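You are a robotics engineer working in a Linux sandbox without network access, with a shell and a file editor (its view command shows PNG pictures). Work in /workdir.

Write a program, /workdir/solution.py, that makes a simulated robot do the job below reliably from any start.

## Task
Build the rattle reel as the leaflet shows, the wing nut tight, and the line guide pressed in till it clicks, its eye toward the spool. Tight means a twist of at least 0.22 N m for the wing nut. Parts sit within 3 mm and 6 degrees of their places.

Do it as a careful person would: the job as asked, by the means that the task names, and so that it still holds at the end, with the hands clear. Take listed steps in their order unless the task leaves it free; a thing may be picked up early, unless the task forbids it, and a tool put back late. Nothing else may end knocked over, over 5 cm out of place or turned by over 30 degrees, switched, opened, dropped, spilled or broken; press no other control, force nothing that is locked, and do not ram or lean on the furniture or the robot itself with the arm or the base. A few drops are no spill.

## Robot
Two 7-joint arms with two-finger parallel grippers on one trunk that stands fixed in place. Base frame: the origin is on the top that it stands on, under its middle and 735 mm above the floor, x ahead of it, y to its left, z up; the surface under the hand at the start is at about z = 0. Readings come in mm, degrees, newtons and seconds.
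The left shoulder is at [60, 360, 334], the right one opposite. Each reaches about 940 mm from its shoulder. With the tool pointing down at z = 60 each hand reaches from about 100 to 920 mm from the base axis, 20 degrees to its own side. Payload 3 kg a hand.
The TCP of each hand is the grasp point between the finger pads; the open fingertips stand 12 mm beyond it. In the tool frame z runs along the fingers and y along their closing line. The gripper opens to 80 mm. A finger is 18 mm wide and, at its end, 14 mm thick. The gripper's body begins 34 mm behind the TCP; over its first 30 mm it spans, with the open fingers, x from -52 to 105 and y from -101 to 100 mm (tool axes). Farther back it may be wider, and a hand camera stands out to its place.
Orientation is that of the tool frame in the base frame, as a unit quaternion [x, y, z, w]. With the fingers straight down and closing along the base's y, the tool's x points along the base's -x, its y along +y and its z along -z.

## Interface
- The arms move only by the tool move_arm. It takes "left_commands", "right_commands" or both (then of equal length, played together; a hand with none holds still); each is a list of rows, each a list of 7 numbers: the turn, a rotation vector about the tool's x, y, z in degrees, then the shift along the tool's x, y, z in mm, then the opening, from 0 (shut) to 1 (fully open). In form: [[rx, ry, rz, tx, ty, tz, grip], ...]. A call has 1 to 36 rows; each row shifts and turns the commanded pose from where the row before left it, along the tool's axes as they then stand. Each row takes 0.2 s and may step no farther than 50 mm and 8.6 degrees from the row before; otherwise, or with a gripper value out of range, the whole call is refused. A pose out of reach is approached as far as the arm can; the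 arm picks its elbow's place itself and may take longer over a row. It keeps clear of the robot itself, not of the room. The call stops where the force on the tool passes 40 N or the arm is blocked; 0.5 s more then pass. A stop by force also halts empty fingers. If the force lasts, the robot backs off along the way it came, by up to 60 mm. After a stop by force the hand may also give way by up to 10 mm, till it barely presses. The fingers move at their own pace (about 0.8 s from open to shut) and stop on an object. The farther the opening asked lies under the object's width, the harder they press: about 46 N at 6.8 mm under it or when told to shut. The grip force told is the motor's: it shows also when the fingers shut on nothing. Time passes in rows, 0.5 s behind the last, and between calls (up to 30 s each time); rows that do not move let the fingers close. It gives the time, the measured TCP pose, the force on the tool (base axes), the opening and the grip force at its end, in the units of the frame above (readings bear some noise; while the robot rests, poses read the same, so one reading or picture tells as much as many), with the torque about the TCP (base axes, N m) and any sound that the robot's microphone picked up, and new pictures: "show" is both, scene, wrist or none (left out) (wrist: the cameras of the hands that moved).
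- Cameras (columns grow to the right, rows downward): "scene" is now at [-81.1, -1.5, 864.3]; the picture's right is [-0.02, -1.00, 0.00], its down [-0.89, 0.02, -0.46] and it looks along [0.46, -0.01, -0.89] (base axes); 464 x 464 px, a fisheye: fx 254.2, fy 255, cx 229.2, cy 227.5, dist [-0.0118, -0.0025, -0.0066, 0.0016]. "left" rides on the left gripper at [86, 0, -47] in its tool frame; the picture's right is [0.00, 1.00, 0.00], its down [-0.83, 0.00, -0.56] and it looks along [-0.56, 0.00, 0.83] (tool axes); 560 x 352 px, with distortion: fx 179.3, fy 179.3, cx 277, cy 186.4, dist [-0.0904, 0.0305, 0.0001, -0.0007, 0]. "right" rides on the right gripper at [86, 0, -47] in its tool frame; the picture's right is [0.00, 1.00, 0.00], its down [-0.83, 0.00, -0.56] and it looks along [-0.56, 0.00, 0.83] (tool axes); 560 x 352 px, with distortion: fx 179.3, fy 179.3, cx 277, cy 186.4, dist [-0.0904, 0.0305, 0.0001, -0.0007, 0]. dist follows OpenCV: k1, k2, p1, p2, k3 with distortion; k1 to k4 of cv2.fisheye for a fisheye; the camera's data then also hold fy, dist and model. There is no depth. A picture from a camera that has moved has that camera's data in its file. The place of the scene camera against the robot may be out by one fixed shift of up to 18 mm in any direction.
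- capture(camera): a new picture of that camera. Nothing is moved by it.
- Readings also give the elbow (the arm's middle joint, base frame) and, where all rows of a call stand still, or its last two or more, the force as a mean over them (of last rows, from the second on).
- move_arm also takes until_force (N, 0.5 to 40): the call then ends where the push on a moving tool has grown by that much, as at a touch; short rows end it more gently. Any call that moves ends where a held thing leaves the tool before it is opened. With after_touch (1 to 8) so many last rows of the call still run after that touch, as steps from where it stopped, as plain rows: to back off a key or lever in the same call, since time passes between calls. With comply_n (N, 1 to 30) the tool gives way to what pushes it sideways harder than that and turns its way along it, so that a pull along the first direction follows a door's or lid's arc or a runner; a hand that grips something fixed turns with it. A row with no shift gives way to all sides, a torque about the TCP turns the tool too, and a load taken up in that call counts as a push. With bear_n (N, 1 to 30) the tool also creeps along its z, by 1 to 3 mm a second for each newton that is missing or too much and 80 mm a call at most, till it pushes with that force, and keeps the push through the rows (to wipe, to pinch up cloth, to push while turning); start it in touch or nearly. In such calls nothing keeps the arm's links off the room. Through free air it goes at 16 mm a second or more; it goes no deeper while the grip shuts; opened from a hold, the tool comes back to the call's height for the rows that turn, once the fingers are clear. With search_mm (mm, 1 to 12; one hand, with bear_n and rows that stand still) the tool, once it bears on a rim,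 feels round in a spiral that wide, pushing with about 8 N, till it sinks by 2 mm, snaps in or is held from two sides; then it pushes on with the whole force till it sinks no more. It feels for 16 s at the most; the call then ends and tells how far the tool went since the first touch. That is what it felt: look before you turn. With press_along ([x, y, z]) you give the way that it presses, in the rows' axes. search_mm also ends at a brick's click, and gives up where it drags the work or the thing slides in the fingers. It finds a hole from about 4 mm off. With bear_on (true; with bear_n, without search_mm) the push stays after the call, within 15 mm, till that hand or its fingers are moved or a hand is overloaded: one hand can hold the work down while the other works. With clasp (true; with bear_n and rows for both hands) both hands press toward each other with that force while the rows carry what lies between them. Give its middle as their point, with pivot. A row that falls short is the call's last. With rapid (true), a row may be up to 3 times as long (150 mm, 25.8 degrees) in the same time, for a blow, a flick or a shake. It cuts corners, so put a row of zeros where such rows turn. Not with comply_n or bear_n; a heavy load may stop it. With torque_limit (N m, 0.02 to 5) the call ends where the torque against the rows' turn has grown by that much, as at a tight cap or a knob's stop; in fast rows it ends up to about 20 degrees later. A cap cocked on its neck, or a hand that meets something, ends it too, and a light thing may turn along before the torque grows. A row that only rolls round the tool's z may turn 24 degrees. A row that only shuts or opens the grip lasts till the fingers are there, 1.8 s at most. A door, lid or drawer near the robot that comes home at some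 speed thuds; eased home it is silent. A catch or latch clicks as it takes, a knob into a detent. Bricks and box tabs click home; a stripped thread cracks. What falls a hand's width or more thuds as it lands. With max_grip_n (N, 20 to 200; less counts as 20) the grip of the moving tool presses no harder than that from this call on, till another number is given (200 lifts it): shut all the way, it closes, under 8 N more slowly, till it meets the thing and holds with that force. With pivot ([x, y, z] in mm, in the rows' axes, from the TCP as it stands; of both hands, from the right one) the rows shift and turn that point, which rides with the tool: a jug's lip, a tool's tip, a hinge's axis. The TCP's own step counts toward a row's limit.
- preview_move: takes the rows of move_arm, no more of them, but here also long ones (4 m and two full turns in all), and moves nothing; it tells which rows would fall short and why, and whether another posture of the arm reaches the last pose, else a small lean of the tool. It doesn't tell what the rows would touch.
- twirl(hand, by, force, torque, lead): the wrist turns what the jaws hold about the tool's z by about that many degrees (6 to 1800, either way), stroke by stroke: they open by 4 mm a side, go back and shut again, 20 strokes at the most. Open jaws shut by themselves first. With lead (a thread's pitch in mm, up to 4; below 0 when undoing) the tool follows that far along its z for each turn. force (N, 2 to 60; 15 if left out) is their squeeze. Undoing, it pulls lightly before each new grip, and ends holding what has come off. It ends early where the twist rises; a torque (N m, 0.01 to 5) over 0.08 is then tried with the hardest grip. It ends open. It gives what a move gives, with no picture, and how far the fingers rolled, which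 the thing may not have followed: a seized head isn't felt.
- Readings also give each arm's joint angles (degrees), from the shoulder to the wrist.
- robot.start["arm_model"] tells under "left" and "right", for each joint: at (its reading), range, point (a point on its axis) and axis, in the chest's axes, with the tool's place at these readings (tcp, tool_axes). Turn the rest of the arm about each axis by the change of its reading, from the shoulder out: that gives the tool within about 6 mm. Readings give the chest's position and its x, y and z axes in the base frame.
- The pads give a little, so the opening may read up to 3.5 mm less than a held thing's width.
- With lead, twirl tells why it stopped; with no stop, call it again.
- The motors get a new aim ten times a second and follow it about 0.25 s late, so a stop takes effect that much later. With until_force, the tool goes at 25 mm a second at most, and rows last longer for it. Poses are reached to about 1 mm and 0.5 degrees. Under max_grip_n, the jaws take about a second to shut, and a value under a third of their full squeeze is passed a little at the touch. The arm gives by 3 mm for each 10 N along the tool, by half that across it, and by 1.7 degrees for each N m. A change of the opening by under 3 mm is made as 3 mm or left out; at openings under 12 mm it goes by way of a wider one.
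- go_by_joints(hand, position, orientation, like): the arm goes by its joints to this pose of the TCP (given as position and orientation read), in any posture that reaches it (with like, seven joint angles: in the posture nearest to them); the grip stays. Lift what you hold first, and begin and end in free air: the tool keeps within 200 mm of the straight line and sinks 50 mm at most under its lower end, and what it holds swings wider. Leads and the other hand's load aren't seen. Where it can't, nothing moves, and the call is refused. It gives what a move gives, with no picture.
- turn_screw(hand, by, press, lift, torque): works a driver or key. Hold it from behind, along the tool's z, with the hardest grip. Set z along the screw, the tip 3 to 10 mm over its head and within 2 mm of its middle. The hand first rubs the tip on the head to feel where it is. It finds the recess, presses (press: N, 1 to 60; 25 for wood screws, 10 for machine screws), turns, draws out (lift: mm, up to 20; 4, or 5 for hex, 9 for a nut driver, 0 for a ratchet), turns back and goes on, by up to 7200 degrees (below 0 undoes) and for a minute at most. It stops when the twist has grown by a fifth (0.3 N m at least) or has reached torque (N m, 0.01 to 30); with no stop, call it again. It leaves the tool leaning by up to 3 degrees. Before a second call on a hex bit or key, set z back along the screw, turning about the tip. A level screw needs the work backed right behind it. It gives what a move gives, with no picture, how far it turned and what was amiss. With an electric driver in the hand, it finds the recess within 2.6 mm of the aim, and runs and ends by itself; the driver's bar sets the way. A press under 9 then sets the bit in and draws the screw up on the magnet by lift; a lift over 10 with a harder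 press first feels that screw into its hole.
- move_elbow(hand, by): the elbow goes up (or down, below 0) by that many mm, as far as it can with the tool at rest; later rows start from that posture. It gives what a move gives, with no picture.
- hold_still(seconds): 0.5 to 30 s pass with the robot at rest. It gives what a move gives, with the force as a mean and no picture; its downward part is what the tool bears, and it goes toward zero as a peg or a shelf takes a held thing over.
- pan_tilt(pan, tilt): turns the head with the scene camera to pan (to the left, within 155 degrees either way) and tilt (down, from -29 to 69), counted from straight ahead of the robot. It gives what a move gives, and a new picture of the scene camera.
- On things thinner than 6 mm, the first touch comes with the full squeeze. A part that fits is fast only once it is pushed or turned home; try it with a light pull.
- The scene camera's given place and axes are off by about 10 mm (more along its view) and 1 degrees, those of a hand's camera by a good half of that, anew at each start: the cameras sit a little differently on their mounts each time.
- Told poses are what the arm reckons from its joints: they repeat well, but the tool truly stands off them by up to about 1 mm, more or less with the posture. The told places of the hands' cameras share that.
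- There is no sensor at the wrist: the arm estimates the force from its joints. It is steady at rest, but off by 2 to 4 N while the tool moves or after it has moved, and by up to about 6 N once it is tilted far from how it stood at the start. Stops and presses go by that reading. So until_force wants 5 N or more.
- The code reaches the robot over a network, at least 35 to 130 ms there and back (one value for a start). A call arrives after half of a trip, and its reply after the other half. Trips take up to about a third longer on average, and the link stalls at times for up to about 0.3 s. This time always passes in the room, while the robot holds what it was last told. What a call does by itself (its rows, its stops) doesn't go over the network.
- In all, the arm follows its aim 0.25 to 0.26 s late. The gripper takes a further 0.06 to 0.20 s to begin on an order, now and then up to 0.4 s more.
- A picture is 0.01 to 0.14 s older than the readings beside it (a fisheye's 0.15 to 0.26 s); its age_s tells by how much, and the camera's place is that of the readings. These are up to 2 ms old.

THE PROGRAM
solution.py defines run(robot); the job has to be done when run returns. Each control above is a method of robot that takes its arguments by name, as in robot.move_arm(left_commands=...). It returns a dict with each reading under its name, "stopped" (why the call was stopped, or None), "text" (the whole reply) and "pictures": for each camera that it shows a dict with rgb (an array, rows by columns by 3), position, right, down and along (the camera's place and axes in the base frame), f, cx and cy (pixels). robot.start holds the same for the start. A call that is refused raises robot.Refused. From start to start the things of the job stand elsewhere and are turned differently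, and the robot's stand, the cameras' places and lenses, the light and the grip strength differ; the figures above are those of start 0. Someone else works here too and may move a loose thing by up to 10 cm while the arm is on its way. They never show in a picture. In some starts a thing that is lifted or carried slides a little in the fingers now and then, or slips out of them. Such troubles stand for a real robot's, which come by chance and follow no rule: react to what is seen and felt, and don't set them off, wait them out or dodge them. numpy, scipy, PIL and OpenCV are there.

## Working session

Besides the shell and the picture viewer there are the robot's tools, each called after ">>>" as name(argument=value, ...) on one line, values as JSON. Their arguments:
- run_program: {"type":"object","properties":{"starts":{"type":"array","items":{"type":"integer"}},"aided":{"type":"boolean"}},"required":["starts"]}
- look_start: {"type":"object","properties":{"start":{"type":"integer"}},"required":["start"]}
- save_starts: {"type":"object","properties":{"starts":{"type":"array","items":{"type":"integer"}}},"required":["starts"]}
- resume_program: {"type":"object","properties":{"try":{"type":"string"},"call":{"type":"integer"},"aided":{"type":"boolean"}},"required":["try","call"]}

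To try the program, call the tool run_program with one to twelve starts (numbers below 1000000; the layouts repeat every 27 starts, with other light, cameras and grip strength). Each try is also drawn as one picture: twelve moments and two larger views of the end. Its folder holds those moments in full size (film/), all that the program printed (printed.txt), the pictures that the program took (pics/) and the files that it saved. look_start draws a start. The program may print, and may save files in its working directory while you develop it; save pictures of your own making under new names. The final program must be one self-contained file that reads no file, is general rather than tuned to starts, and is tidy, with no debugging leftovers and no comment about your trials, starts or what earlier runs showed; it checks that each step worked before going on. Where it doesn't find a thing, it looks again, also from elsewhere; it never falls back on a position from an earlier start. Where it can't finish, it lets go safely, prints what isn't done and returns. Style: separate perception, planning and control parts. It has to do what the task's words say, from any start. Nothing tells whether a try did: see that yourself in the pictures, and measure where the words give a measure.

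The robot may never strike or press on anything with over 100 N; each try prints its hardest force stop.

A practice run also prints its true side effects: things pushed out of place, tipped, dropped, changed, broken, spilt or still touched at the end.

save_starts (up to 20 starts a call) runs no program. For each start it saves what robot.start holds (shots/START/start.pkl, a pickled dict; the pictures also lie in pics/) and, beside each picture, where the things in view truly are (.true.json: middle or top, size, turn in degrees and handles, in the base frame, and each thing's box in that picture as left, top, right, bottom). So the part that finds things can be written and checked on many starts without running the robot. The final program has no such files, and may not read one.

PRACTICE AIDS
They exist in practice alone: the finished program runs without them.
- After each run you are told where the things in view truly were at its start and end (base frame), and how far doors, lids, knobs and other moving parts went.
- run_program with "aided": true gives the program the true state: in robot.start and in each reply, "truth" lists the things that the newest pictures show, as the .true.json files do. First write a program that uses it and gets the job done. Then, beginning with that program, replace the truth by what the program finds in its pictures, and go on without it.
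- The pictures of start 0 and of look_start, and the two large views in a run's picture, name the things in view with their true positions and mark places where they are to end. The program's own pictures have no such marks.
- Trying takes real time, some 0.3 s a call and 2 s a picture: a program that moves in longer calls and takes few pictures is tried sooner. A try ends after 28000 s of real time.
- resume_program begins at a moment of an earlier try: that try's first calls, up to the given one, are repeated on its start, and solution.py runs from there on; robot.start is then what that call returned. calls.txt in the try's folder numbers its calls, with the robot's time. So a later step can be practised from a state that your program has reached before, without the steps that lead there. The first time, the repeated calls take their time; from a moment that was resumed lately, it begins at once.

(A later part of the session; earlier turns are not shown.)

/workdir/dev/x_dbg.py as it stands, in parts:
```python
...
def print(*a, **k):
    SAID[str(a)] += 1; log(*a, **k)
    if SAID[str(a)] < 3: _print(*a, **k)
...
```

>>> run_program(starts=[321,322,323,324,325,326,327,328,329,330,331,337])

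```text
start 321: the program ran to its end; ended at 1509 s after 914 calls; force stops 0; side effects: none; picture: runs/067_start321/film.png
truly, at the start (base frame, mm): spool spacer middle [600.0, -394.0, 6.0], turned -94.0 degrees; spool bushing middle [377.0, -111.0, 47.0], turned -45.0 degrees; red spool half middle [130.0, -124.0, 34.0], turned -69.0 degrees; cream spool half middle [220.0, 46.0, 24.0], turned 58.0 degrees; reel bell middle [393.0, -464.0, 7.0], turned -158.0 degrees; reel bell middle [240.0, -265.0, 21.0], turned -116.0 degrees; reel bell middle [374.0, -279.0, 21.0], turned 59.0 degrees; spool rung middle [451.0, -249.0, 42.0], turned -45.0 degrees; spool rung middle [487.0, -284.0, 42.0], turned -45.0 degrees; spool rung middle [522.0, -320.0, 42.0], turned -45.0 degrees; spool rung middle [490.0, -210.0, 42.0], turned -45.0 degrees; spool rung middle [525.0, -245.0, 42.0], turned -45.0 degrees; spool rung middle [561.0, -281.0, 42.0], turned -45.0 degrees; drag washer middle [419.0, -153.0, 22.0], turned -45.0 degrees; wing nut middle [484.0, -464.0, 10.0], turned -1.0 degrees; line guide middle [430.0, -411.0, 49.0], turned -45.0 degrees
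truly, at the end (base frame, mm): red spool half middle [305.0, -215.0, 65.0], turned -43.0 degrees; cream spool half middle [304.0, -215.0, 99.0], turned 77.0 degrees; spool rung middle [313.0, -178.0, 73.0], turned 25.0 degrees; spool rung middle [277.0, -189.0, 73.0], turned -57.0 degrees; spool rung middle [341.0, -205.0, 73.0], turned -92.0 degrees; spool rung middle [296.0, -252.0, 73.0], turned -88.0 degrees; spool rung middle [268.0, -227.0, 73.0], turned 137.0 degrees; spool rung middle [332.0, -242.0, 73.0], turned -57.0 degrees; drag washer middle [304.0, -215.0, 113.0], turned 57.0 degrees; wing nut middle [304.0, -215.0, 125.0], turned 8.0 degrees; reel leaflet middle [510.0, 18.0, 133.0], turned -46.0 degrees
Trying again: the fingers missed the bell.
Trying again: a rung doesn't stand upright.
Trying again: the rung lies a little off.
Trying again: a rung doesn't stand upright.
Trying again: a rung doesn't stand upright.
Trying again: the rung lies a little off.
Trying again: the rung didn't stay in its place.
Trying again: a rung doesn't stand upright.
Trying again: the rung lies a little off.
Trying again: a rung doesn't stand upright.
Trying again: a rung doesn't stand upright.
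Trying again: the rung lies a little off.
The reel is built.

start 322: the program ran to its end; ended at 901 s after 580 calls; force stops 0; side effects: none; picture: runs/067_start322/film.png
truly, at the start (base frame, mm): spool bushing middle [377.0, -111.0, 47.0], turned -45.0 degrees; red spool half middle [137.0, -237.0, 29.0], turned -34.0 degrees; cream spool half middle [238.0, 26.0, 24.0], turned -45.0 degrees; reel bell middle [351.0, -327.0, 21.0], turned 96.0 degrees; reel bell middle [421.0, -261.0, 21.0], turned 124.0 degrees; reel bell middle [386.0, -58.0, 21.0], turned 22.0 degrees; spool rung middle [451.0, -249.0, 42.0], turned -45.0 degrees; spool rung middle [487.0, -284.0, 42.0], turned -45.0 degrees; spool rung middle [522.0, -320.0, 42.0], turned -45.0 degrees; spool rung middle [490.0, -210.0, 42.0], turned -45.0 degrees; spool rung middle [525.0, -245.0, 42.0], turned -45.0 degrees; spool rung middle [561.0, -281.0, 42.0], turned -45.0 degrees; drag washer middle [419.0, -153.0, 22.0], turned -45.0 degrees; wing nut middle [607.0, -260.0, 22.0], turned 175.0 degrees; line guide middle [430.0, -411.0, 49.0], turned -45.0 degrees; reel leaflet middle [508.0, 14.0, 133.0], turned -43.0 degrees
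truly, at the end (base frame, mm): red spool half middle [304.0, -216.0, 65.0], turned -167.0 degrees; cream spool half middle [304.0, -216.0, 99.0], turned -167.0 degrees; spool rung middle [330.0, -244.0, 73.0], turned -17.0 degrees; spool rung middle [315.0, -180.0, 73.0], turned -91.0 degrees; spool rung middle [293.0, -252.0, 73.0], turned -108.0 degrees; spool rung middle [278.0, -188.0, 73.0], turned -63.0 degrees; spool rung middle [341.0, -207.0, 73.0], turned -16.0 degrees; spool rung middle [267.0, -225.0, 73.0], turned -47.0 degrees; drag washer middle [304.0, -216.0, 113.0], turned -33.0 degrees; wing nut middle [304.0, -215.0, 125.0], turned -116.0 degrees; line guide middle [248.0, -158.0, 52.0], turned -45.0 degrees; reel leaflet middle [508.0, 14.0, 133.0], turned -43.0 degrees
Trying again: the red half has slid too far in the fingers.
The reel is built.

start 323: the program ran to its end; ended at 931 s after 554 calls; force stops 0; side effects: none; picture: runs/067_start323/film.png
truly, at the start (base frame, mm): spool spacer middle [92.0, 19.0, 11.0], turned 41.0 degrees; spool bushing middle [377.0, -111.0, 47.0], turned -45.0 degrees; red spool half middle [78.0, -111.0, 34.0], turned -89.0 degrees; cream spool half middle [238.0, 25.0, 24.0], turned -45.0 degrees; reel bell middle [358.0, -314.0, 21.0], turned 22.0 degrees; reel bell middle [532.0, -424.0, 9.0], turned 63.0 degrees; reel bell middle [369.0, -451.0, 9.0], turned -104.0 degrees; spool rung middle [451.0, -249.0, 42.0], turned -45.0 degrees; spool rung middle [486.0, -284.0, 42.0], turned -45.0 degrees; spool rung middle [522.0, -320.0, 42.0], turned -45.0 degrees; spool rung middle [490.0, -210.0, 42.0], turned -45.0 degrees; spool rung middle [525.0, -245.0, 42.0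], turned -45.0 degrees; spool rung middle [561.0, -281.0, 42.0], turned -45.0 degrees; drag washer middle [419.0, -153.0, 22.0], turned -45.0 degrees; wing nut middle [212.0, -307.0, 10.0], turned -170.0 degrees; line guide middle [430.0, -412.0, 49.0], turned -45.0 degrees
truly, at the end (base frame, mm): red spool half middle [304.0, -216.0, 65.0], turned 76.0 degrees; cream spool half middle [303.0, -215.0, 99.0], turned 16.0 degrees; spool rung middle [267.0, -226.0, 73.0], turned -13.0 degrees; spool rung middle [294.0, -253.0, 73.0], turned -90.0 degrees; spool rung middle [277.0, -189.0, 73.0], turned -60.0 degrees; spool rung middle [340.0, -205.0, 73.0], turned -44.0 degrees; spool rung middle [331.0, -242.0, 73.0], turned -59.0 degrees; spool rung middle [313.0, -179.0, 73.0], turned -88.0 degrees; drag washer middle [303.0, -215.0, 113.0], turned 27.0 degrees; wing nut middle [303.0, -215.0, 125.0], turned -63.0 degrees; line guide middle [247.0, -158.0, 52.0], turned -45.0 degrees; reel leaflet middle [512.0, 16.0, 133.0], turned -42.0 degrees
The reel is built.

start 324: the program ran to its end; ended at 1045 s after 603 calls; force stops 0; side effects: none; picture: runs/067_start324/film.png
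truly, at the start (base frame, mm): spool bushing middle [377.0, -111.0, 47.0], turned -45.0 degrees; red spool half middle [176.0, -250.0, 31.0], turned -33.0 degrees; cream spool half middle [238.0, 26.0, 24.0], turned -45.0 degrees; reel bell middle [479.0, -337.0, 21.0], turned 136.0 degrees; reel bell middle [469.0, -466.0, 9.0], turned -80.0 degrees; reel bell middle [635.0, -277.0, 9.0], turned -77.0 degrees; spool rung middle [451.0, -249.0, 42.0], turned -45.0 degrees; spool rung middle [487.0, -284.0, 42.0], turned -45.0 degrees; spool rung middle [522.0, -320.0, 42.0], turned -45.0 degrees; spool rung middle [490.0, -210.0, 42.0], turned -45.0 degrees; spool rung middle [525.0, -245.0, 42.0], turned -45.0 degrees; spool rung middle [561.0, -281.0, 42.0], turned -45.0 degrees; drag washer middle [419.0, -153.0, 22.0], turned -45.0 degrees; wing nut middle [497.0, -428.0, 10.0], turned 123.0 degrees; line guide middle [430.0, -411.0, 49.0], turned -45.0 degrees; reel leaflet middle [503.0, 30.0, 133.0], turned -47.0 degrees
truly, at the end (base frame, mm): red spool half middle [304.0, -215.0, 65.0], turned -46.0 degrees; cream spool half middle [303.0, -214.0, 99.0], turned -46.0 degrees; spool rung middle [277.0, -188.0, 73.0], turned -59.0 degrees; spool rung middle [267.0, -224.0, 73.0], turned -31.0 degrees; spool rung middle [340.0, -205.0, 73.0], turned -134.0 degrees; spool rung middle [314.0, -178.0, 73.0], turned -60.0 degrees; spool rung middle [293.0, -251.0, 73.0], turned -108.0 degrees; spool rung middle [330.0, -242.0, 73.0], turned 104.0 degrees; drag washer middle [303.0, -215.0, 113.0], turned -2.0 degrees; wing nut middle [303.0, -215.0, 125.0], turned 178.0 degrees; line guide middle [247.0, -158.0, 52.0], turned -45.0 degrees; reel leaflet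 middle [503.0, 30.0, 133.0], turned -47.0 degrees
Trying again: the spacer lies a little off.
Trying again: the fingers missed the spacer.
The reel is built.

start 325: the program ran to its end; ended at 900 s after 546 calls; force stops 0; side effects: none; picture: runs/067_start325/film.png
truly, at the start (base frame, mm): spool spacer middle [149.0, -185.0, 18.0], turned -154.0 degrees; spool bushing middle [377.0, -111.0, 47.0], turned -45.0 degrees; red spool half middle [293.0, -30.0, 34.0], turned 34.0 degrees; cream spool half middle [178.0, 69.0, 24.0], turned -49.0 degrees; reel bell middle [535.0, -192.0, 21.0], turned 104.0 degrees; reel bell middle [310.0, -346.0, 21.0], turned -41.0 degrees; reel bell middle [269.0, -358.0, 9.0], turned 109.0 degrees; spool rung middle [451.0, -249.0, 42.0], turned -45.0 degrees; spool rung middle [487.0, -284.0, 42.0], turned -45.0 degrees; spool rung middle [522.0, -320.0, 42.0], turned -45.0 degrees; spool rung middle [490.0, -210.0, 42.0], turned -45.0 degrees; spool rung middle [525.0, -245.0, 42.0], turned -45.0 degrees; spool rung middle [561.0, -281.0, 42.0], turned -45.0 degrees; drag washer middle [419.0, -153.0, 22.0], turned -45.0 degrees; wing nut middle [399.0, -471.0, 10.0], turned 147.0 degrees; line guide middle [430.0, -411.0, 49.0], turned -45.0 degrees
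truly, at the end (base frame, mm): red spool half middle [303.0, -214.0, 65.0], turned 77.0 degrees; cream spool half middle [303.0, -215.0, 99.0], turned 16.0 degrees; spool rung middle [312.0, -177.0, 73.0], turned -42.0 degrees; spool rung middle [276.0, -188.0, 73.0], turned -57.0 degrees; spool rung middle [339.0, -203.0, 73.0], turned -131.0 degrees; spool rung middle [267.0, -225.0, 73.0], turned -46.0 degrees; spool rung middle [331.0, -241.0, 73.0], turned -59.0 degrees; drag washer middle [303.0, -215.0, 113.0], turned -64.0 degrees; wing nut middle [303.0, -215.0, 125.0], turned -97.0 degrees; line guide middle [247.0, -157.0, 52.0], turned -46.0 degrees
The reel is built.

start 326: the program ran to its end; ended at 1000 s after 602 calls; force stops 0; side effects: none; picture: runs/067_start326/film.png
truly, at the start (base frame, mm): spool spacer middle [180.0, -211.0, 18.0], turned 25.0 degrees; spool bushing middle [377.0, -111.0, 47.0], turned -45.0 degrees; red spool half middle [98.0, -134.0, 34.0], turned -145.0 degrees; cream spool half middle [181.0, 23.0, 24.0], turned -179.0 degrees; reel bell middle [447.0, -351.0, 21.0], turned -158.0 degrees; reel bell middle [278.0, -351.0, 7.0], turned -29.0 degrees; reel bell middle [487.0, -441.0, 9.0], turned -96.0 degrees; spool rung middle [451.0, -249.0, 42.0], turned -45.0 degrees; spool rung middle [487.0, -284.0, 42.0], turned -45.0 degrees; spool rung middle [522.0, -320.0, 42.0], turned -45.0 degrees; spool rung middle [490.0, -210.0, 42.0], turned -45.0 degrees; spool rung middle [525.0, -245.0, 42.0], turned -45.0 degrees; spool rung middle [561.0, -281.0, 42.0], turned -45.0 degrees; drag washer middle [419.0, -153.0, 22.0], turned -45.0 degrees; wing nut middle [598.0, -257.0, 22.0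], turned -41.0 degrees; line guide middle [430.0, -411.0, 49.0], turned -45.0 degrees
truly, at the end (base frame, mm): red spool half middle [303.0, -215.0, 65.0], turned -50.0 degrees; cream spool half middle [303.0, -215.0, 99.0], turned -170.0 degrees; spool rung middle [265.0, -221.0, 73.0], turned -17.0 degrees; spool rung middle [341.0, -209.0, 73.0], turned -50.0 degrees; spool rung middle [279.0, -186.0, 73.0], turned -64.0 degrees; spool rung middle [290.0, -251.0, 73.0], turned -112.0 degrees; spool rung middle [316.0, -179.0, 73.0], turned -109.0 degrees; drag washer middle [303.0, -215.0, 113.0], turned 57.0 degrees; wing nut middle [303.0, -215.0, 125.0], turned -31.0 degrees; line guide middle [247.0, -157.0, 52.0], turned -45.0 degrees
Trying again: a rung doesn't stand upright.
The reel is built.

start 327: the program ran to its end; ended at 1165 s after 681 calls; force stops 0; side effects: none; picture: runs/067_start327/film.png
truly, at the start (base frame, mm): spool spacer middle [327.0, -105.0, 18.0], turned 92.0 degrees; spool bushing middle [377.0, -111.0, 47.0], turned -45.0 degrees; red spool half middle [144.0, -69.0, 34.0], turned -45.0 degrees; cream spool half middle [251.0, 12.0, 24.0], turned 63.0 degrees; reel bell middle [345.0, -359.0, 21.0], turned 97.0 degrees; reel bell middle [393.0, -189.0, 21.0], turned -91.0 degrees; spool rung middle [451.0, -249.0, 42.0], turned -45.0 degrees; spool rung middle [487.0, -284.0, 42.0], turned -45.0 degrees; spool rung middle [522.0, -320.0, 42.0], turned -45.0 degrees; spool rung middle [490.0, -210.0, 42.0], turned -45.0 degrees; spool rung middle [525.0, -245.0, 42.0], turned -45.0 degrees; spool rung middle [561.0, -281.0, 42.0], turned -45.0 degrees; drag washer middle [419.0, -153.0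, 22.0], turned -45.0 degrees; wing nut middle [153.0, -182.0, 22.0], turned 100.0 degrees; line guide middle [430.0, -411.0, 49.0], turned -45.0 degrees; reel leaflet middle [512.0, 18.0, 133.0], turned -43.0 degrees
truly, at the end (base frame, mm): red spool half middle [302.0, -215.0, 65.0], turned -41.0 degrees; cream spool half middle [302.0, -215.0, 99.0], turned 80.0 degrees; spool rung middle [266.0, -227.0, 73.0], turned -88.0 degrees; spool rung middle [309.0, -178.0, 73.0], turned -57.0 degrees; spool rung middle [338.0, -202.0, 73.0], turned -146.0 degrees; spool rung middle [273.0, -190.0, 73.0], turned -13.0 degrees; spool rung middle [295.0, -252.0, 73.0], turned -68.0 degrees; spool rung middle [331.0, -240.0, 73.0], turned -143.0 degrees; drag washer middle [302.0, -214.0, 113.0], turned -17.0 degrees; wing nut middle [303.0, -214.0, 125.0], turned 78.0 degrees; line guide middle [247.0, -157.0, 52.0], turned -46.0 degrees; reel leaflet middle [512.0, 18.0, 133.0], turned -43.0 degrees
Trying again: the arm didn't get there with the bell.
Trying again: the bell isn't where it was.
The reel is built.

start 328: the program ran to its end; ended at 897 s after 544 calls; force stops 0; side effects: none; picture: runs/067_start328/film.png
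truly, at the start (base frame, mm): spool spacer middle [146.0, -94.0, 18.0], turned 60.0 degrees; spool bushing middle [377.0, -111.0, 47.0], turned -45.0 degrees; red spool half middle [168.0, -266.0, 29.0], turned -48.0 degrees; cream spool half middle [267.0, -8.0, 24.0], turned 48.0 degrees; reel bell middle [619.0, -227.0, 9.0], turned 103.0 degrees; reel bell middle [395.0, -190.0, 21.0], turned 75.0 degrees; reel bell middle [523.0, -182.0, 21.0], turned 110.0 degrees; spool rung middle [451.0, -249.0, 42.0], turned -45.0 degrees; spool rung middle [487.0, -284.0, 42.0], turned -45.0 degrees; spool rung middle [522.0, -320.0, 42.0], turned -45.0 degrees; spool rung middle [490.0, -210.0, 42.0], turned -45.0 degrees; spool rung middle [525.0, -245.0, 42.0], turned -45.0 degrees; spool rung middle [561.0, -281.0, 42.0], turned -45.0 degrees; drag washer middle [419.0, -153.0, 22.0], turned -45.0 degrees; wing nut middle [205.0, -109.0, 22.0], turned 167.0 degrees; line guide middle [430.0, -411.0, 49.0], turned -45.0 degrees
truly, at the end (base frame, mm): red spool half middle [303.0, -214.0, 65.0], turned -29.0 degrees; cream spool half middle [303.0, -214.0, 99.0], turned 30.0 degrees; spool rung middle [303.0, -176.0, 73.0], turned -59.0 degrees; spool rung middle [303.0, -252.0, 73.0], turned -61.0 degrees; spool rung middle [336.0, -195.0, 73.0], turned -92.0 degrees; spool rung middle [271.0, -233.0, 73.0], turned -105.0 degrees; spool rung middle [270.0, -195.0, 73.0], turned -74.0 degrees; spool rung middle [336.0, -233.0, 73.0], turned -149.0 degrees; drag washer middle [304.0, -214.0, 113.0], turned -1.0 degrees; wing nut middle [304.0, -214.0, 125.0], turned 36.0 degrees; line guide middle [248.0, -157.0, 52.0], turned -45.0 degrees; reel leaflet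 middle [496.0, 23.0, 133.0], turned -46.0 degrees
The reel is built.

start 329: the program ran to its end; ended at 1134 s after 649 calls; force stops 0; side effects: none; picture: runs/067_start329/film.png
truly, at the start (base frame, mm): spool spacer middle [320.0, -19.0, 18.0], turned 29.0 degrees; spool bushing middle [377.0, -111.0, 47.0], turned -45.0 degrees; red spool half middle [144.0, -69.0, 34.0], turned -45.0 degrees; cream spool half middle [238.0, 26.0, 24.0], turned -45.0 degrees; reel bell middle [336.0, -397.0, 9.0], turned 113.0 degrees; reel bell middle [554.0, -369.0, 9.0], turned -18.0 degrees; reel bell middle [467.0, -452.0, 9.0], turned 113.0 degrees; spool rung middle [451.0, -249.0, 42.0], turned -45.0 degrees; spool rung middle [487.0, -284.0, 42.0], turned -45.0 degrees; spool rung middle [522.0, -320.0, 42.0], turned -45.0 degrees; spool rung middle [490.0, -210.0, 42.0], turned -45.0 degrees; spool rung middle [525.0, -245.0, 42.0], turned -45.0 degrees; spool rung middle [561.0, -281.0, 42.0], turned -45.0 degrees; drag washer middle [419.0, -153.0, 22.0], turned -45.0 degrees; wing nut middle [245.0, -256.0, 22.0], turned -33.0 degrees; line guide middle [430.0, -411.0, 49.0], turned -45.0 degrees
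truly, at the end (base frame, mm): red spool half middle [303.0, -215.0, 65.0], turned -43.0 degrees; cream spool half middle [304.0, -215.0, 99.0], turned -44.0 degrees; spool rung middle [312.0, -178.0, 73.0], turned -42.0 degrees; spool rung middle [276.0, -189.0, 73.0], turned -59.0 degrees; spool rung middle [340.0, -205.0, 73.0], turned -119.0 degrees; spool rung middle [294.0, -252.0, 73.0], turned -106.0 degrees; spool rung middle [331.0, -241.0, 73.0], turned 107.0 degrees; drag washer middle [304.0, -215.0, 113.0], turned -47.0 degrees; wing nut middle [303.0, -215.0, 125.0], turned 51.0 degrees; line guide middle [247.0, -158.0, 52.0], turned -46.0 degrees; reel leaflet middle [520.0, 9.0, 133.0], turned -43.0 degrees
Trying again: the red half isn't where it was.
The reel is built.

start 330: the program ran to its end; ended at 1097 s after 603 calls; force stops 0; side effects: none; picture: runs/067_start330/film.png
truly, at the start (base frame, mm): spool spacer middle [339.0, -129.0, 18.0], turned -168.0 degrees; spool bushing middle [377.0, -111.0, 47.0], turned -45.0 degrees; red spool half middle [144.0, -69.0, 34.0], turned -45.0 degrees; cream spool half middle [238.0, 26.0, 24.0], turned -45.0 degrees; reel bell middle [171.0, -267.0, 7.0], turned -179.0 degrees; reel bell middle [380.0, -60.0, 21.0], turned -138.0 degrees; reel bell middle [301.0, -409.0, 9.0], turned -159.0 degrees; spool rung middle [451.0, -249.0, 42.0], turned -45.0 degrees; spool rung middle [487.0, -284.0, 42.0], turned -45.0 degrees; spool rung middle [522.0, -320.0, 42.0], turned -45.0 degrees; spool rung middle [490.0, -210.0, 42.0], turned -45.0 degrees; spool rung middle [525.0, -245.0, 42.0], turned -45.0 degrees; spool rung middle [561.0, -281.0, 42.0], turned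 -45.0 degrees; drag washer middle [419.0, -153.0, 22.0], turned -45.0 degrees; wing nut middle [327.0, -371.0, 22.0], turned 62.0 degrees; line guide middle [430.0, -411.0, 49.0], turned -45.0 degrees
truly, at the end (base frame, mm): red spool half middle [303.0, -216.0, 65.0], turned -46.0 degrees; cream spool half middle [303.0, -216.0, 99.0], turned -107.0 degrees; spool rung middle [276.0, -188.0, 73.0], turned -92.0 degrees; spool rung middle [266.0, -225.0, 73.0], turned -57.0 degrees; spool rung middle [339.0, -207.0, 73.0], turned -154.0 degrees; spool rung middle [313.0, -180.0, 73.0], turned -63.0 degrees; spool rung middle [292.0, -252.0, 73.0], turned 0.0 degrees; spool rung middle [329.0, -244.0, 73.0], turned -134.0 degrees; drag washer middle [303.0, -215.0, 113.0], turned -63.0 degrees; wing nut middle [303.0, -215.0, 125.0], turned -163.0 degrees; reel leaflet middle [504.0, 27.0, 133.0], turned -45.0 degrees
The reel is built.

start 331: the program ran to its end; ended at 1038 s after 599 calls; force stops 0; side effects: none; picture: runs/067_start331/film.png
truly, at the start (base frame, mm): spool spacer middle [449.0, -107.0, 18.0], turned 44.0 degrees; spool bushing middle [377.0, -111.0, 47.0], turned -45.0 degrees; red spool half middle [224.0, -312.0, 30.0], turned -63.0 degrees; cream spool half middle [193.0, -2.0, 24.0], turned -71.0 degrees; reel bell middle [345.0, -447.0, 7.0], turned -78.0 degrees; reel bell middle [405.0, -242.0, 21.0], turned -53.0 degrees; spool rung middle [451.0, -249.0, 42.0], turned -45.0 degrees; spool rung middle [487.0, -284.0, 42.0], turned -45.0 degrees; spool rung middle [522.0, -320.0, 42.0], turned -45.0 degrees; spool rung middle [490.0, -210.0, 42.0], turned -45.0 degrees; spool rung middle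 [525.0, -245.0, 42.0], turned -45.0 degrees; spool rung middle [561.0, -281.0, 42.0], turned -45.0 degrees; drag washer middle [419.0, -153.0, 22.0], turned -45.0 degrees; wing nut middle [410.0, -304.0, 22.0], turned 91.0 degrees; line guide middle [430.0, -411.0, 49.0], turned -45.0 degrees; reel leaflet middle [500.0, 13.0, 133.0], turned -45.0 degrees
truly, at the end (base frame, mm): red spool half middle [303.0, -215.0, 65.0], turned -44.0 degrees; cream spool half middle [303.0, -215.0, 99.0], turned -103.0 degrees; spool rung middle [311.0, -178.0, 73.0], turned -16.0 degrees; spool rung middle [275.0, -189.0, 73.0], turned -88.0 degrees; spool rung middle [339.0, -204.0, 73.0], turned -163.0 degrees; spool rung middle [294.0, -252.0, 73.0], turned -32.0 degrees; spool rung middle [266.0, -226.0, 73.0], turned -59.0 degrees; spool rung middle [330.0, -241.0, 73.0], turned -163.0 degrees; drag washer middle [303.0, -215.0, 113.0], turned -31.0 degrees; wing nut middle [304.0, -215.0, 125.0], turned -157.0 degrees; line guide middle [248.0, -158.0, 52.0], turned -46.0 degrees; reel leaflet middle [500.0, 13.0, 133.0], turned -45.0 degrees
The reel is built.

start 337: the program ran to its end; ended at 986 s after 600 calls; force stops 0; side effects: none; picture: runs/067_start337/film.png
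truly, at the start (base frame, mm): spool spacer middle [374.0, -274.0, 18.0], turned -156.0 degrees; spool bushing middle [377.0, -111.0, 47.0], turned -45.0 degrees; red spool half middle [89.0, -147.0, 33.0], turned -134.0 degrees; cream spool half middle [262.0, -19.0, 24.0], turned -136.0 degrees; reel bell middle [361.0, -318.0, 21.0], turned 84.0 degrees; reel bell middle [606.0, -231.0, 9.0], turned 149.0 degrees; reel bell middle [207.0, -280.0, 7.0], turned 130.0 degrees; spool rung middle [451.0, -249.0, 42.0], turned -45.0 degrees; spool rung middle [487.0, -284.0, 42.0], turned -45.0 degrees; spool rung middle [522.0, -320.0, 42.0], turned -45.0 degrees; spool rung middle [490.0, -210.0, 42.0], turned -45.0 degrees; spool rung middle [525.0, -245.0, 42.0], turned -45.0 degrees; spool rung middle [561.0, -281.0, 42.0], turned -45.0 degrees; drag washer middle [419.0, -153.0, 22.0], turned -45.0 degrees; wing nut middle [652.0, -253.0, 10.0], turned 75.0 degrees; line guide middle [430.0, -411.0, 49.0], turned -45.0 degrees
truly, at the end (base frame, mm): red spool half middle [304.0, -215.0, 65.0], turned -45.0 degrees; cream spool half middle [303.0, -215.0, 99.0], turned -105.0 degrees; spool rung middle [267.0, -225.0, 73.0], turned -16.0 degrees; spool rung middle [341.0, -206.0, 73.0], turned -44.0 degrees; spool rung middle [277.0, -188.0, 73.0], turned -62.0 degrees; spool rung middle [331.0, -242.0, 73.0], turned -58.0 degrees; spool rung middle [294.0, -252.0, 73.0], turned -108.0 degrees; spool rung middle [314.0, -179.0, 73.0], turned -86.0 degrees; drag washer middle [303.0, -215.0, 113.0], turned 74.0 degrees; wing nut middle [303.0, -214.0, 125.0], turned -4.0 degrees; line guide middle [247.0, -157.0, 52.0], turned -45.0 degrees; reel leaflet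 middle [498.0, 16.0, 133.0], turned -44.0 degrees
The reel is built.
```

```bash
cd /workdir; ls runs/067_start321 runs/067_start321/film; ls runs/067_start321/pics | wc -l; cp solution.py dev/solution_067.py; cp -r src dev/src_bak9
```

```text
runs/067_start321:
calls.txt
film
film.png
pics
printed.txt
solution.py

runs/067_start321/film:
00_0s.png
01_41s.png
02_98s.png
03_152s.png
04_225s.png
05_364s.png
06_506s.png
07_770s.png
08_924s.png
09_1081s.png
10_1334s.png
11_1509s.png
262
```

View /workdir/runs/067_start321/film.png

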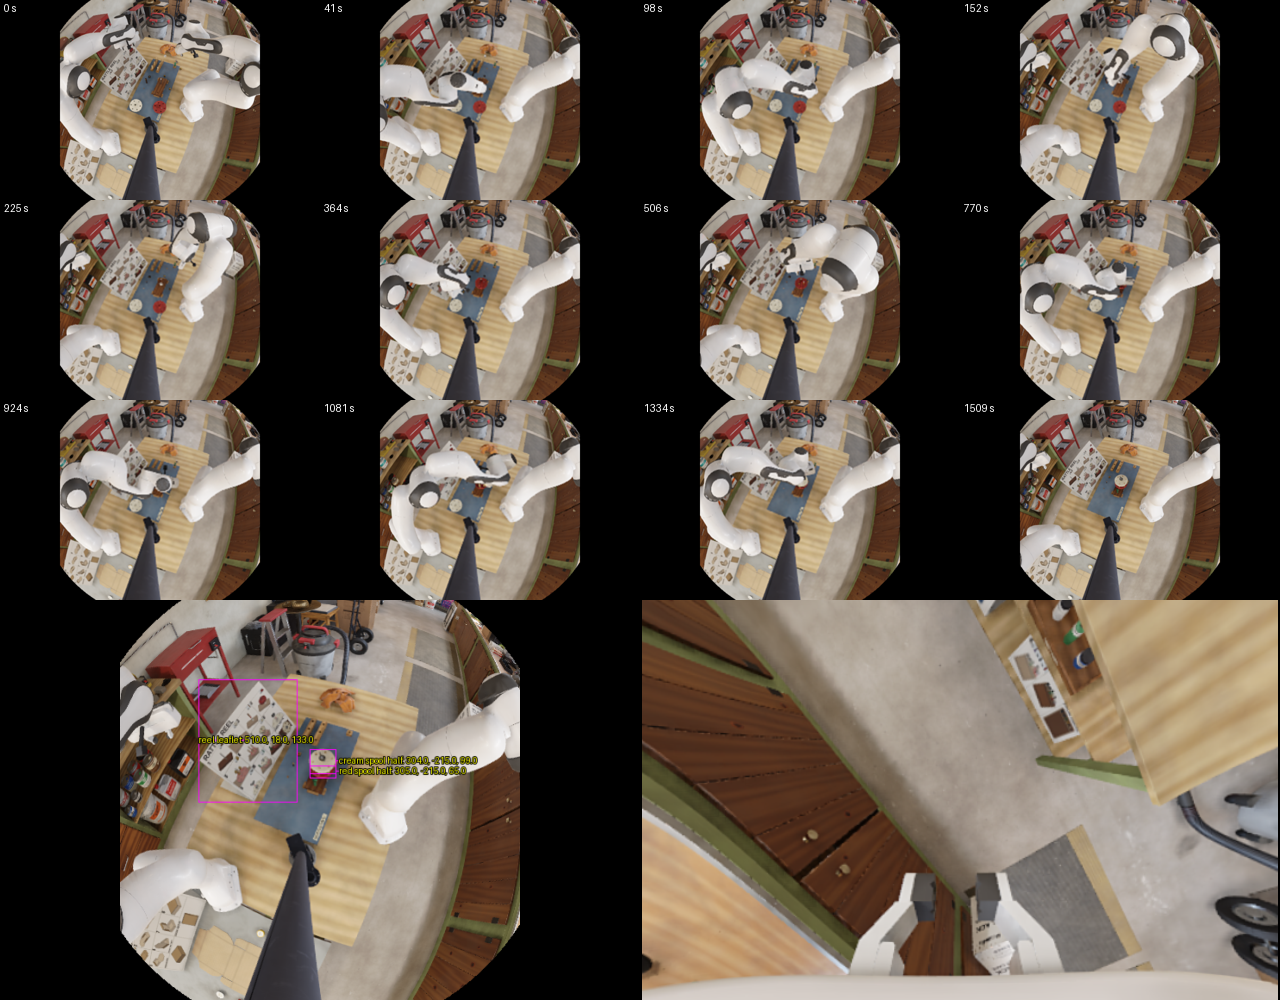

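```bash
cd /workdir; ls runs/067_start321/pics | grep png | tr '\n' ' '; echo; python3 - <<'E'
import glob,cv2,numpy as np
ims=[]
for s in (321,330):
    f=sorted(glob.glob(f'runs/067_start{s}/pics/*.png'))[-2:]
    ims.append(np.hstack([cv2.imread(x) for x in f])); print(f)
cv2.imwrite('/tmp/o.png',np.vstack(ims))
E
```

```text
000_left.png 000_right.png 000_scene.png 012_right.png 017_right.png 022_right.png 032_left.png 037_left.png 042_left.png 047_left.png 052_left.png 057_left.png 062_left.png 067_left.png 072_left.png 076_left.png 090_right.png 100_right.png 107_right.png 118_left.png 128_left.png 135_left.png 146_right.png 159_right.png 165_right.png 178_right.png 188_left.png 201_left.png 207_left.png 216_left.png 223_left.png 228_left.png 238_left.png 240_left.png 247_left.png 252_left.png 263_right.png 273_right.png 277_right.png 282_right.png 287_right.png 296_right.png 299_right.png 306_right.png 310_right.png 315_right.png 325_right.png 327_right.png 334_right.png 339_right.png 349_left.png 358_left.png 364_left.png 369_left.png 379_left.png 385_left.png 391_left.png 400_left.png 406_left.png 411_left.png 421_left.png 427_left.png 432_left.png 441_left.png 444_left.png 451_left.png 455_left.png 460_left.png 469_left.png 476_left.png 480_left.png 484_left.png 489_left.png 494_left.png 504_left.png 539_left.png 543_left.png 547_left.png 552_left.png 562_left.png 570_left.png 574_left.png 578_left.png 583_left.png 588_left.png 598_left.png 606_left.png 610_left.png 614_left.png 618_left.png 629_left.png 641_left.png 646_left.png 659_left.png 664_left.png 673_left.png 680_left.png 684_left.png 688_left.png 693_left.png 698_left.png 707_left.png 713_left.png 717_left.png 721_left.png 727_left.png 736_left.png 742_left.png 746_left.png 750_left.png 755_left.png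 760_left.png 770_left.png 776_left.png 780_left.png 784_left.png 789_left.png 798_left.png 804_left.png 809_left.png 819_left.png 825_left.png 834_right.png 843_right.png 849_right.png 857_left.png 940_left.png 941_left.png 951_right.png 961_right.png 970_right.png 
['runs/067_start321/pics/961_right.png', 'runs/067_start321/pics/970_right.png']
['runs/067_start330/pics/642_right.png', 'runs/067_start330/pics/651_right.png']
```

View /tmp/o.png

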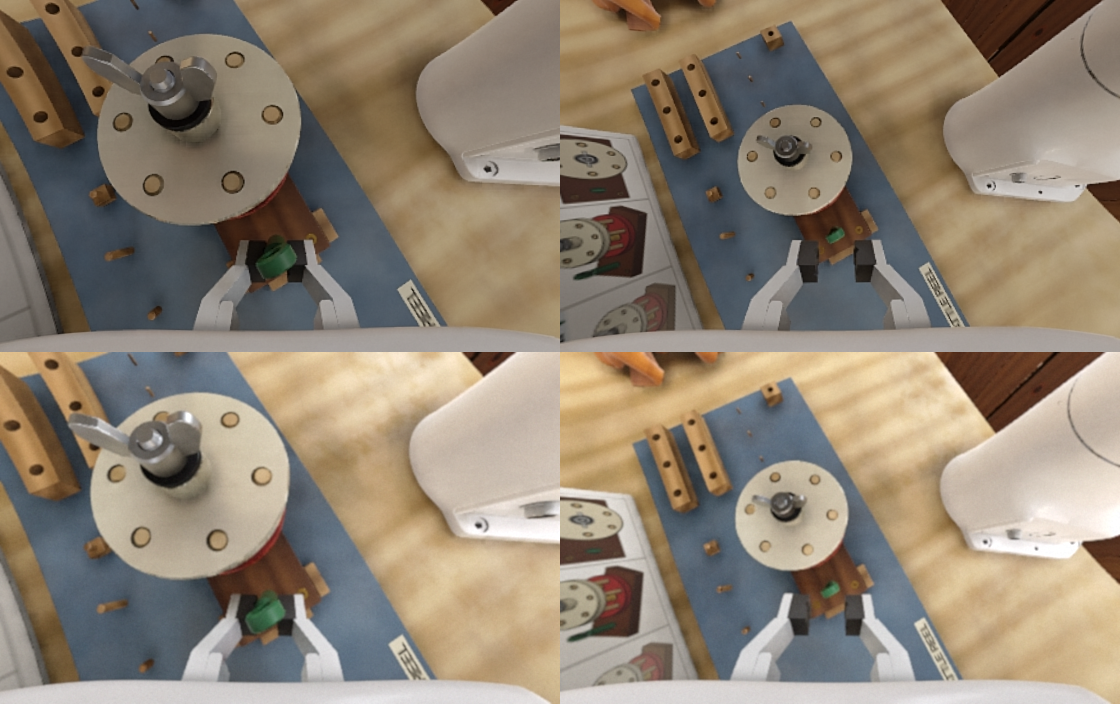

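```bash
cd /workdir; python3 - <<'E'
import glob,cv2,numpy as np
ks=[476,480,484,489,494,504,539,543,547,552,562,570,574,578,583,588]
ims=[]
for k in ks:
    im=cv2.imread(f'runs/067_start321/pics/{k}_left.png')[20:340,120:440].copy()
    cv2.putText(im,str(k),(5,20),0,0.7,(0,255,255),2); ims.append(im)
cv2.imwrite('/tmp/o.png',np.vstack([np.hstack(ims[i:i+4]) for i in range(0,16,4)]))
E
```

```text
(no output)
```

View /tmp/o.png

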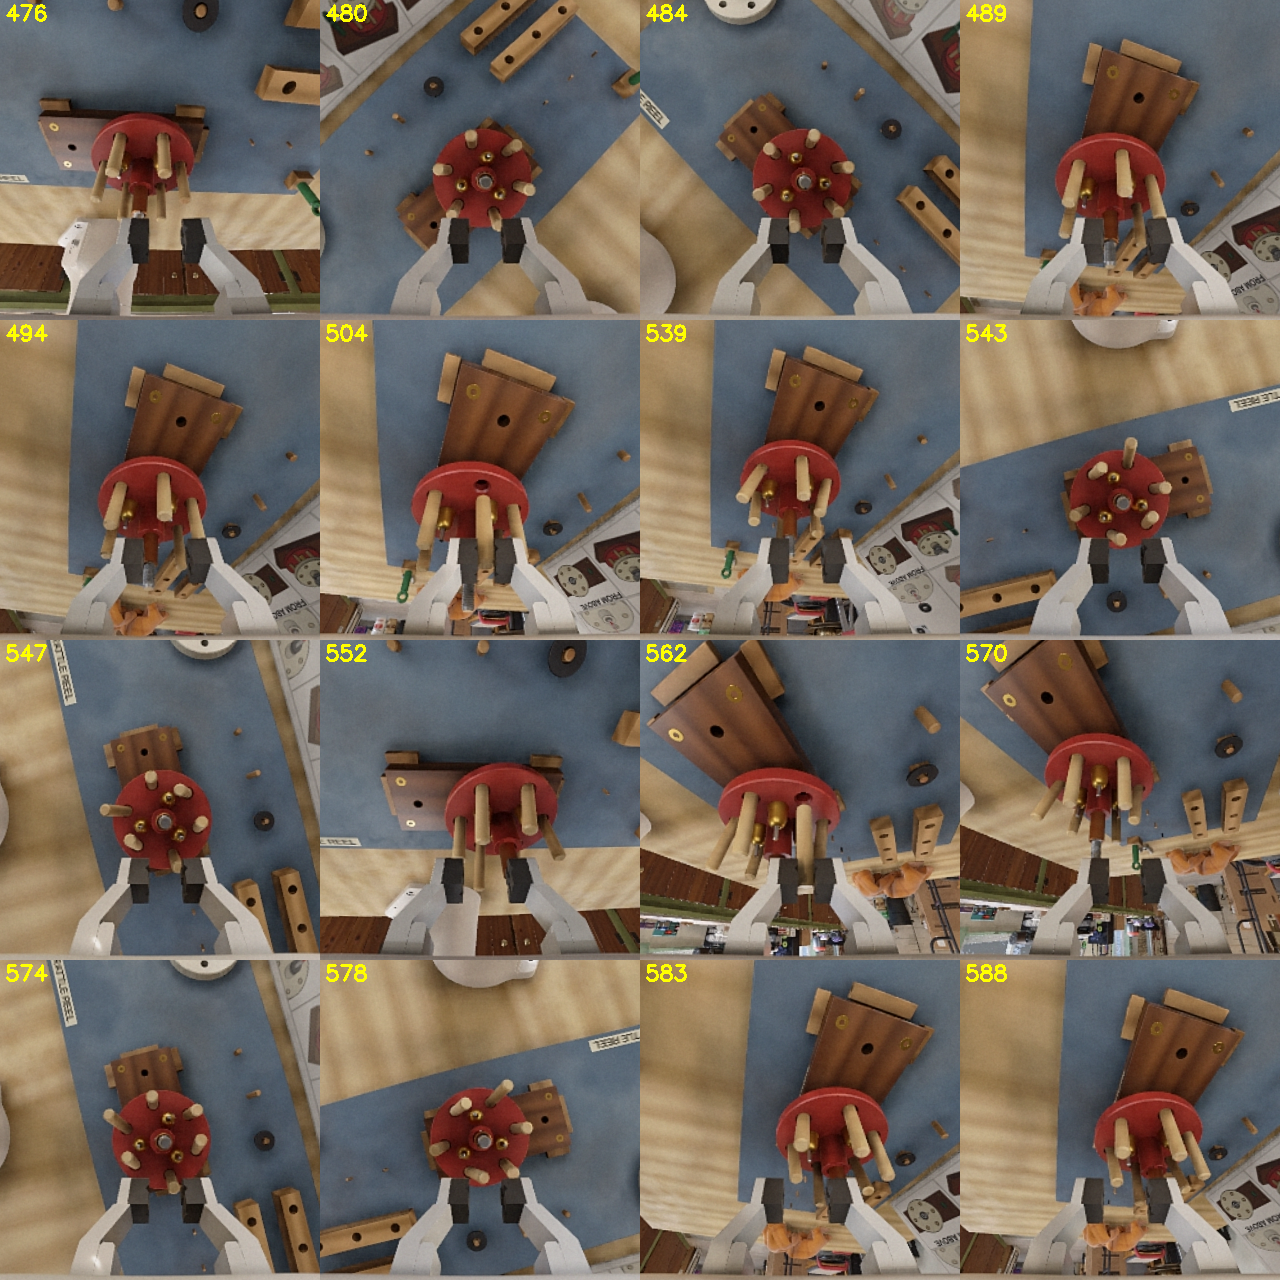

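```bash
cd /workdir; python3 - <<'E'
import glob,cv2,numpy as np
ims=[]
for r,k,(x,y) in [(321,480,(285,200)),(321,484,(285,200)),(321,489,(272,205)),(321,494,(272,205)),(321,504,(272,225)),(321,539,(272,190))]:
    im=cv2.resize(cv2.imread(f'runs/067_start{r}/pics/{k}_left.png')[y-70:y+70,x-70:x+70],None,fx=3.2,fy=3.2,interpolation=cv2.INTER_CUBIC)
    cv2.putText(im,str(k),(5,20),0,0.7,(0,255,255),2); ims.append(im)
cv2.imwrite('/tmp/o.png',np.vstack([np.hstack(ims[i:i+3]) for i in range(0,6,3)]))
E
sed -n 478,545p runs/067_start321/calls.txt | awk '{printf "%s:%s:%s ",$1,$2,substr($4,1,4)}'; echo; grep -h "stance" runs/064_start*/log.txt runs/063_start*/log.txt | awk '{print $2,$3}' | sort -n | head -20; grep -h "stance" runs/064_start*/log.txt runs/063_start*/log.txt | awk '{print $3}' | sort -n | uniq -c
```

```text
478:766.5:move 479:767.4:move 480:769.1:move 481:770.1:move 482:772.1:move 483:773.0:move 484:774.5:move 485:775.5:move 486:777.1:move 487:778.2:move 488:780.0:move 489:781.1:move 490:782.7:move 491:783.4:move 492:783.7:prev 493:787.7:move 494:788.4:move 495:789.2:move 496:789.4:prev 497:792.5:move 498:793.3:move 499:794.1:move 500:796.3:prev 501:799.3:move 502:800.1:move 503:800.2:prev 504:800.9:move 505:807.0:prev 506:807.8:move 507:809.4:move 508:810.7:move 509:812.5:move 510:812.6:prev 511:815.2:move 512:815.9:move 513:816.7:move 514:817.1:prev 515:818.1:move 516:820.1:move 517:821.1:move 518:822.4:move 519:824.1:move 520:825.6:move 521:826.4:move 522:826.7:prev 523:829.2:move 524:830.0:move 525:830.7:move 526:830.9:prev 527:834.2:move 528:835.0:move 529:835.8:move 530:838.6:prev 531:841.4:move 532:842.1:move 533:842.2:prev 534:843.0:move 535:851.0:prev 536:852.0:move 537:852.8:move 538:852.9:prev 539:853.6:move 540:859.0:prev 541:859.8:move 542:861.4:move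 543:862.7:move 544:864.5:move 545:864.6:prev 
0.69 1
0.70 0
0.74 0
0.74 1
0.75 0
0.75 0
0.76 1
0.77 0
0.77 1
0.77 2
0.79 0
0.79 0
0.80 0
0.80 0
0.80 0
0.80 1
0.80 1
0.81 0
0.81 0
0.81 0
     87 0
     42 1
      6 2
      1 3
      1 4
      1 5
      1 7
```

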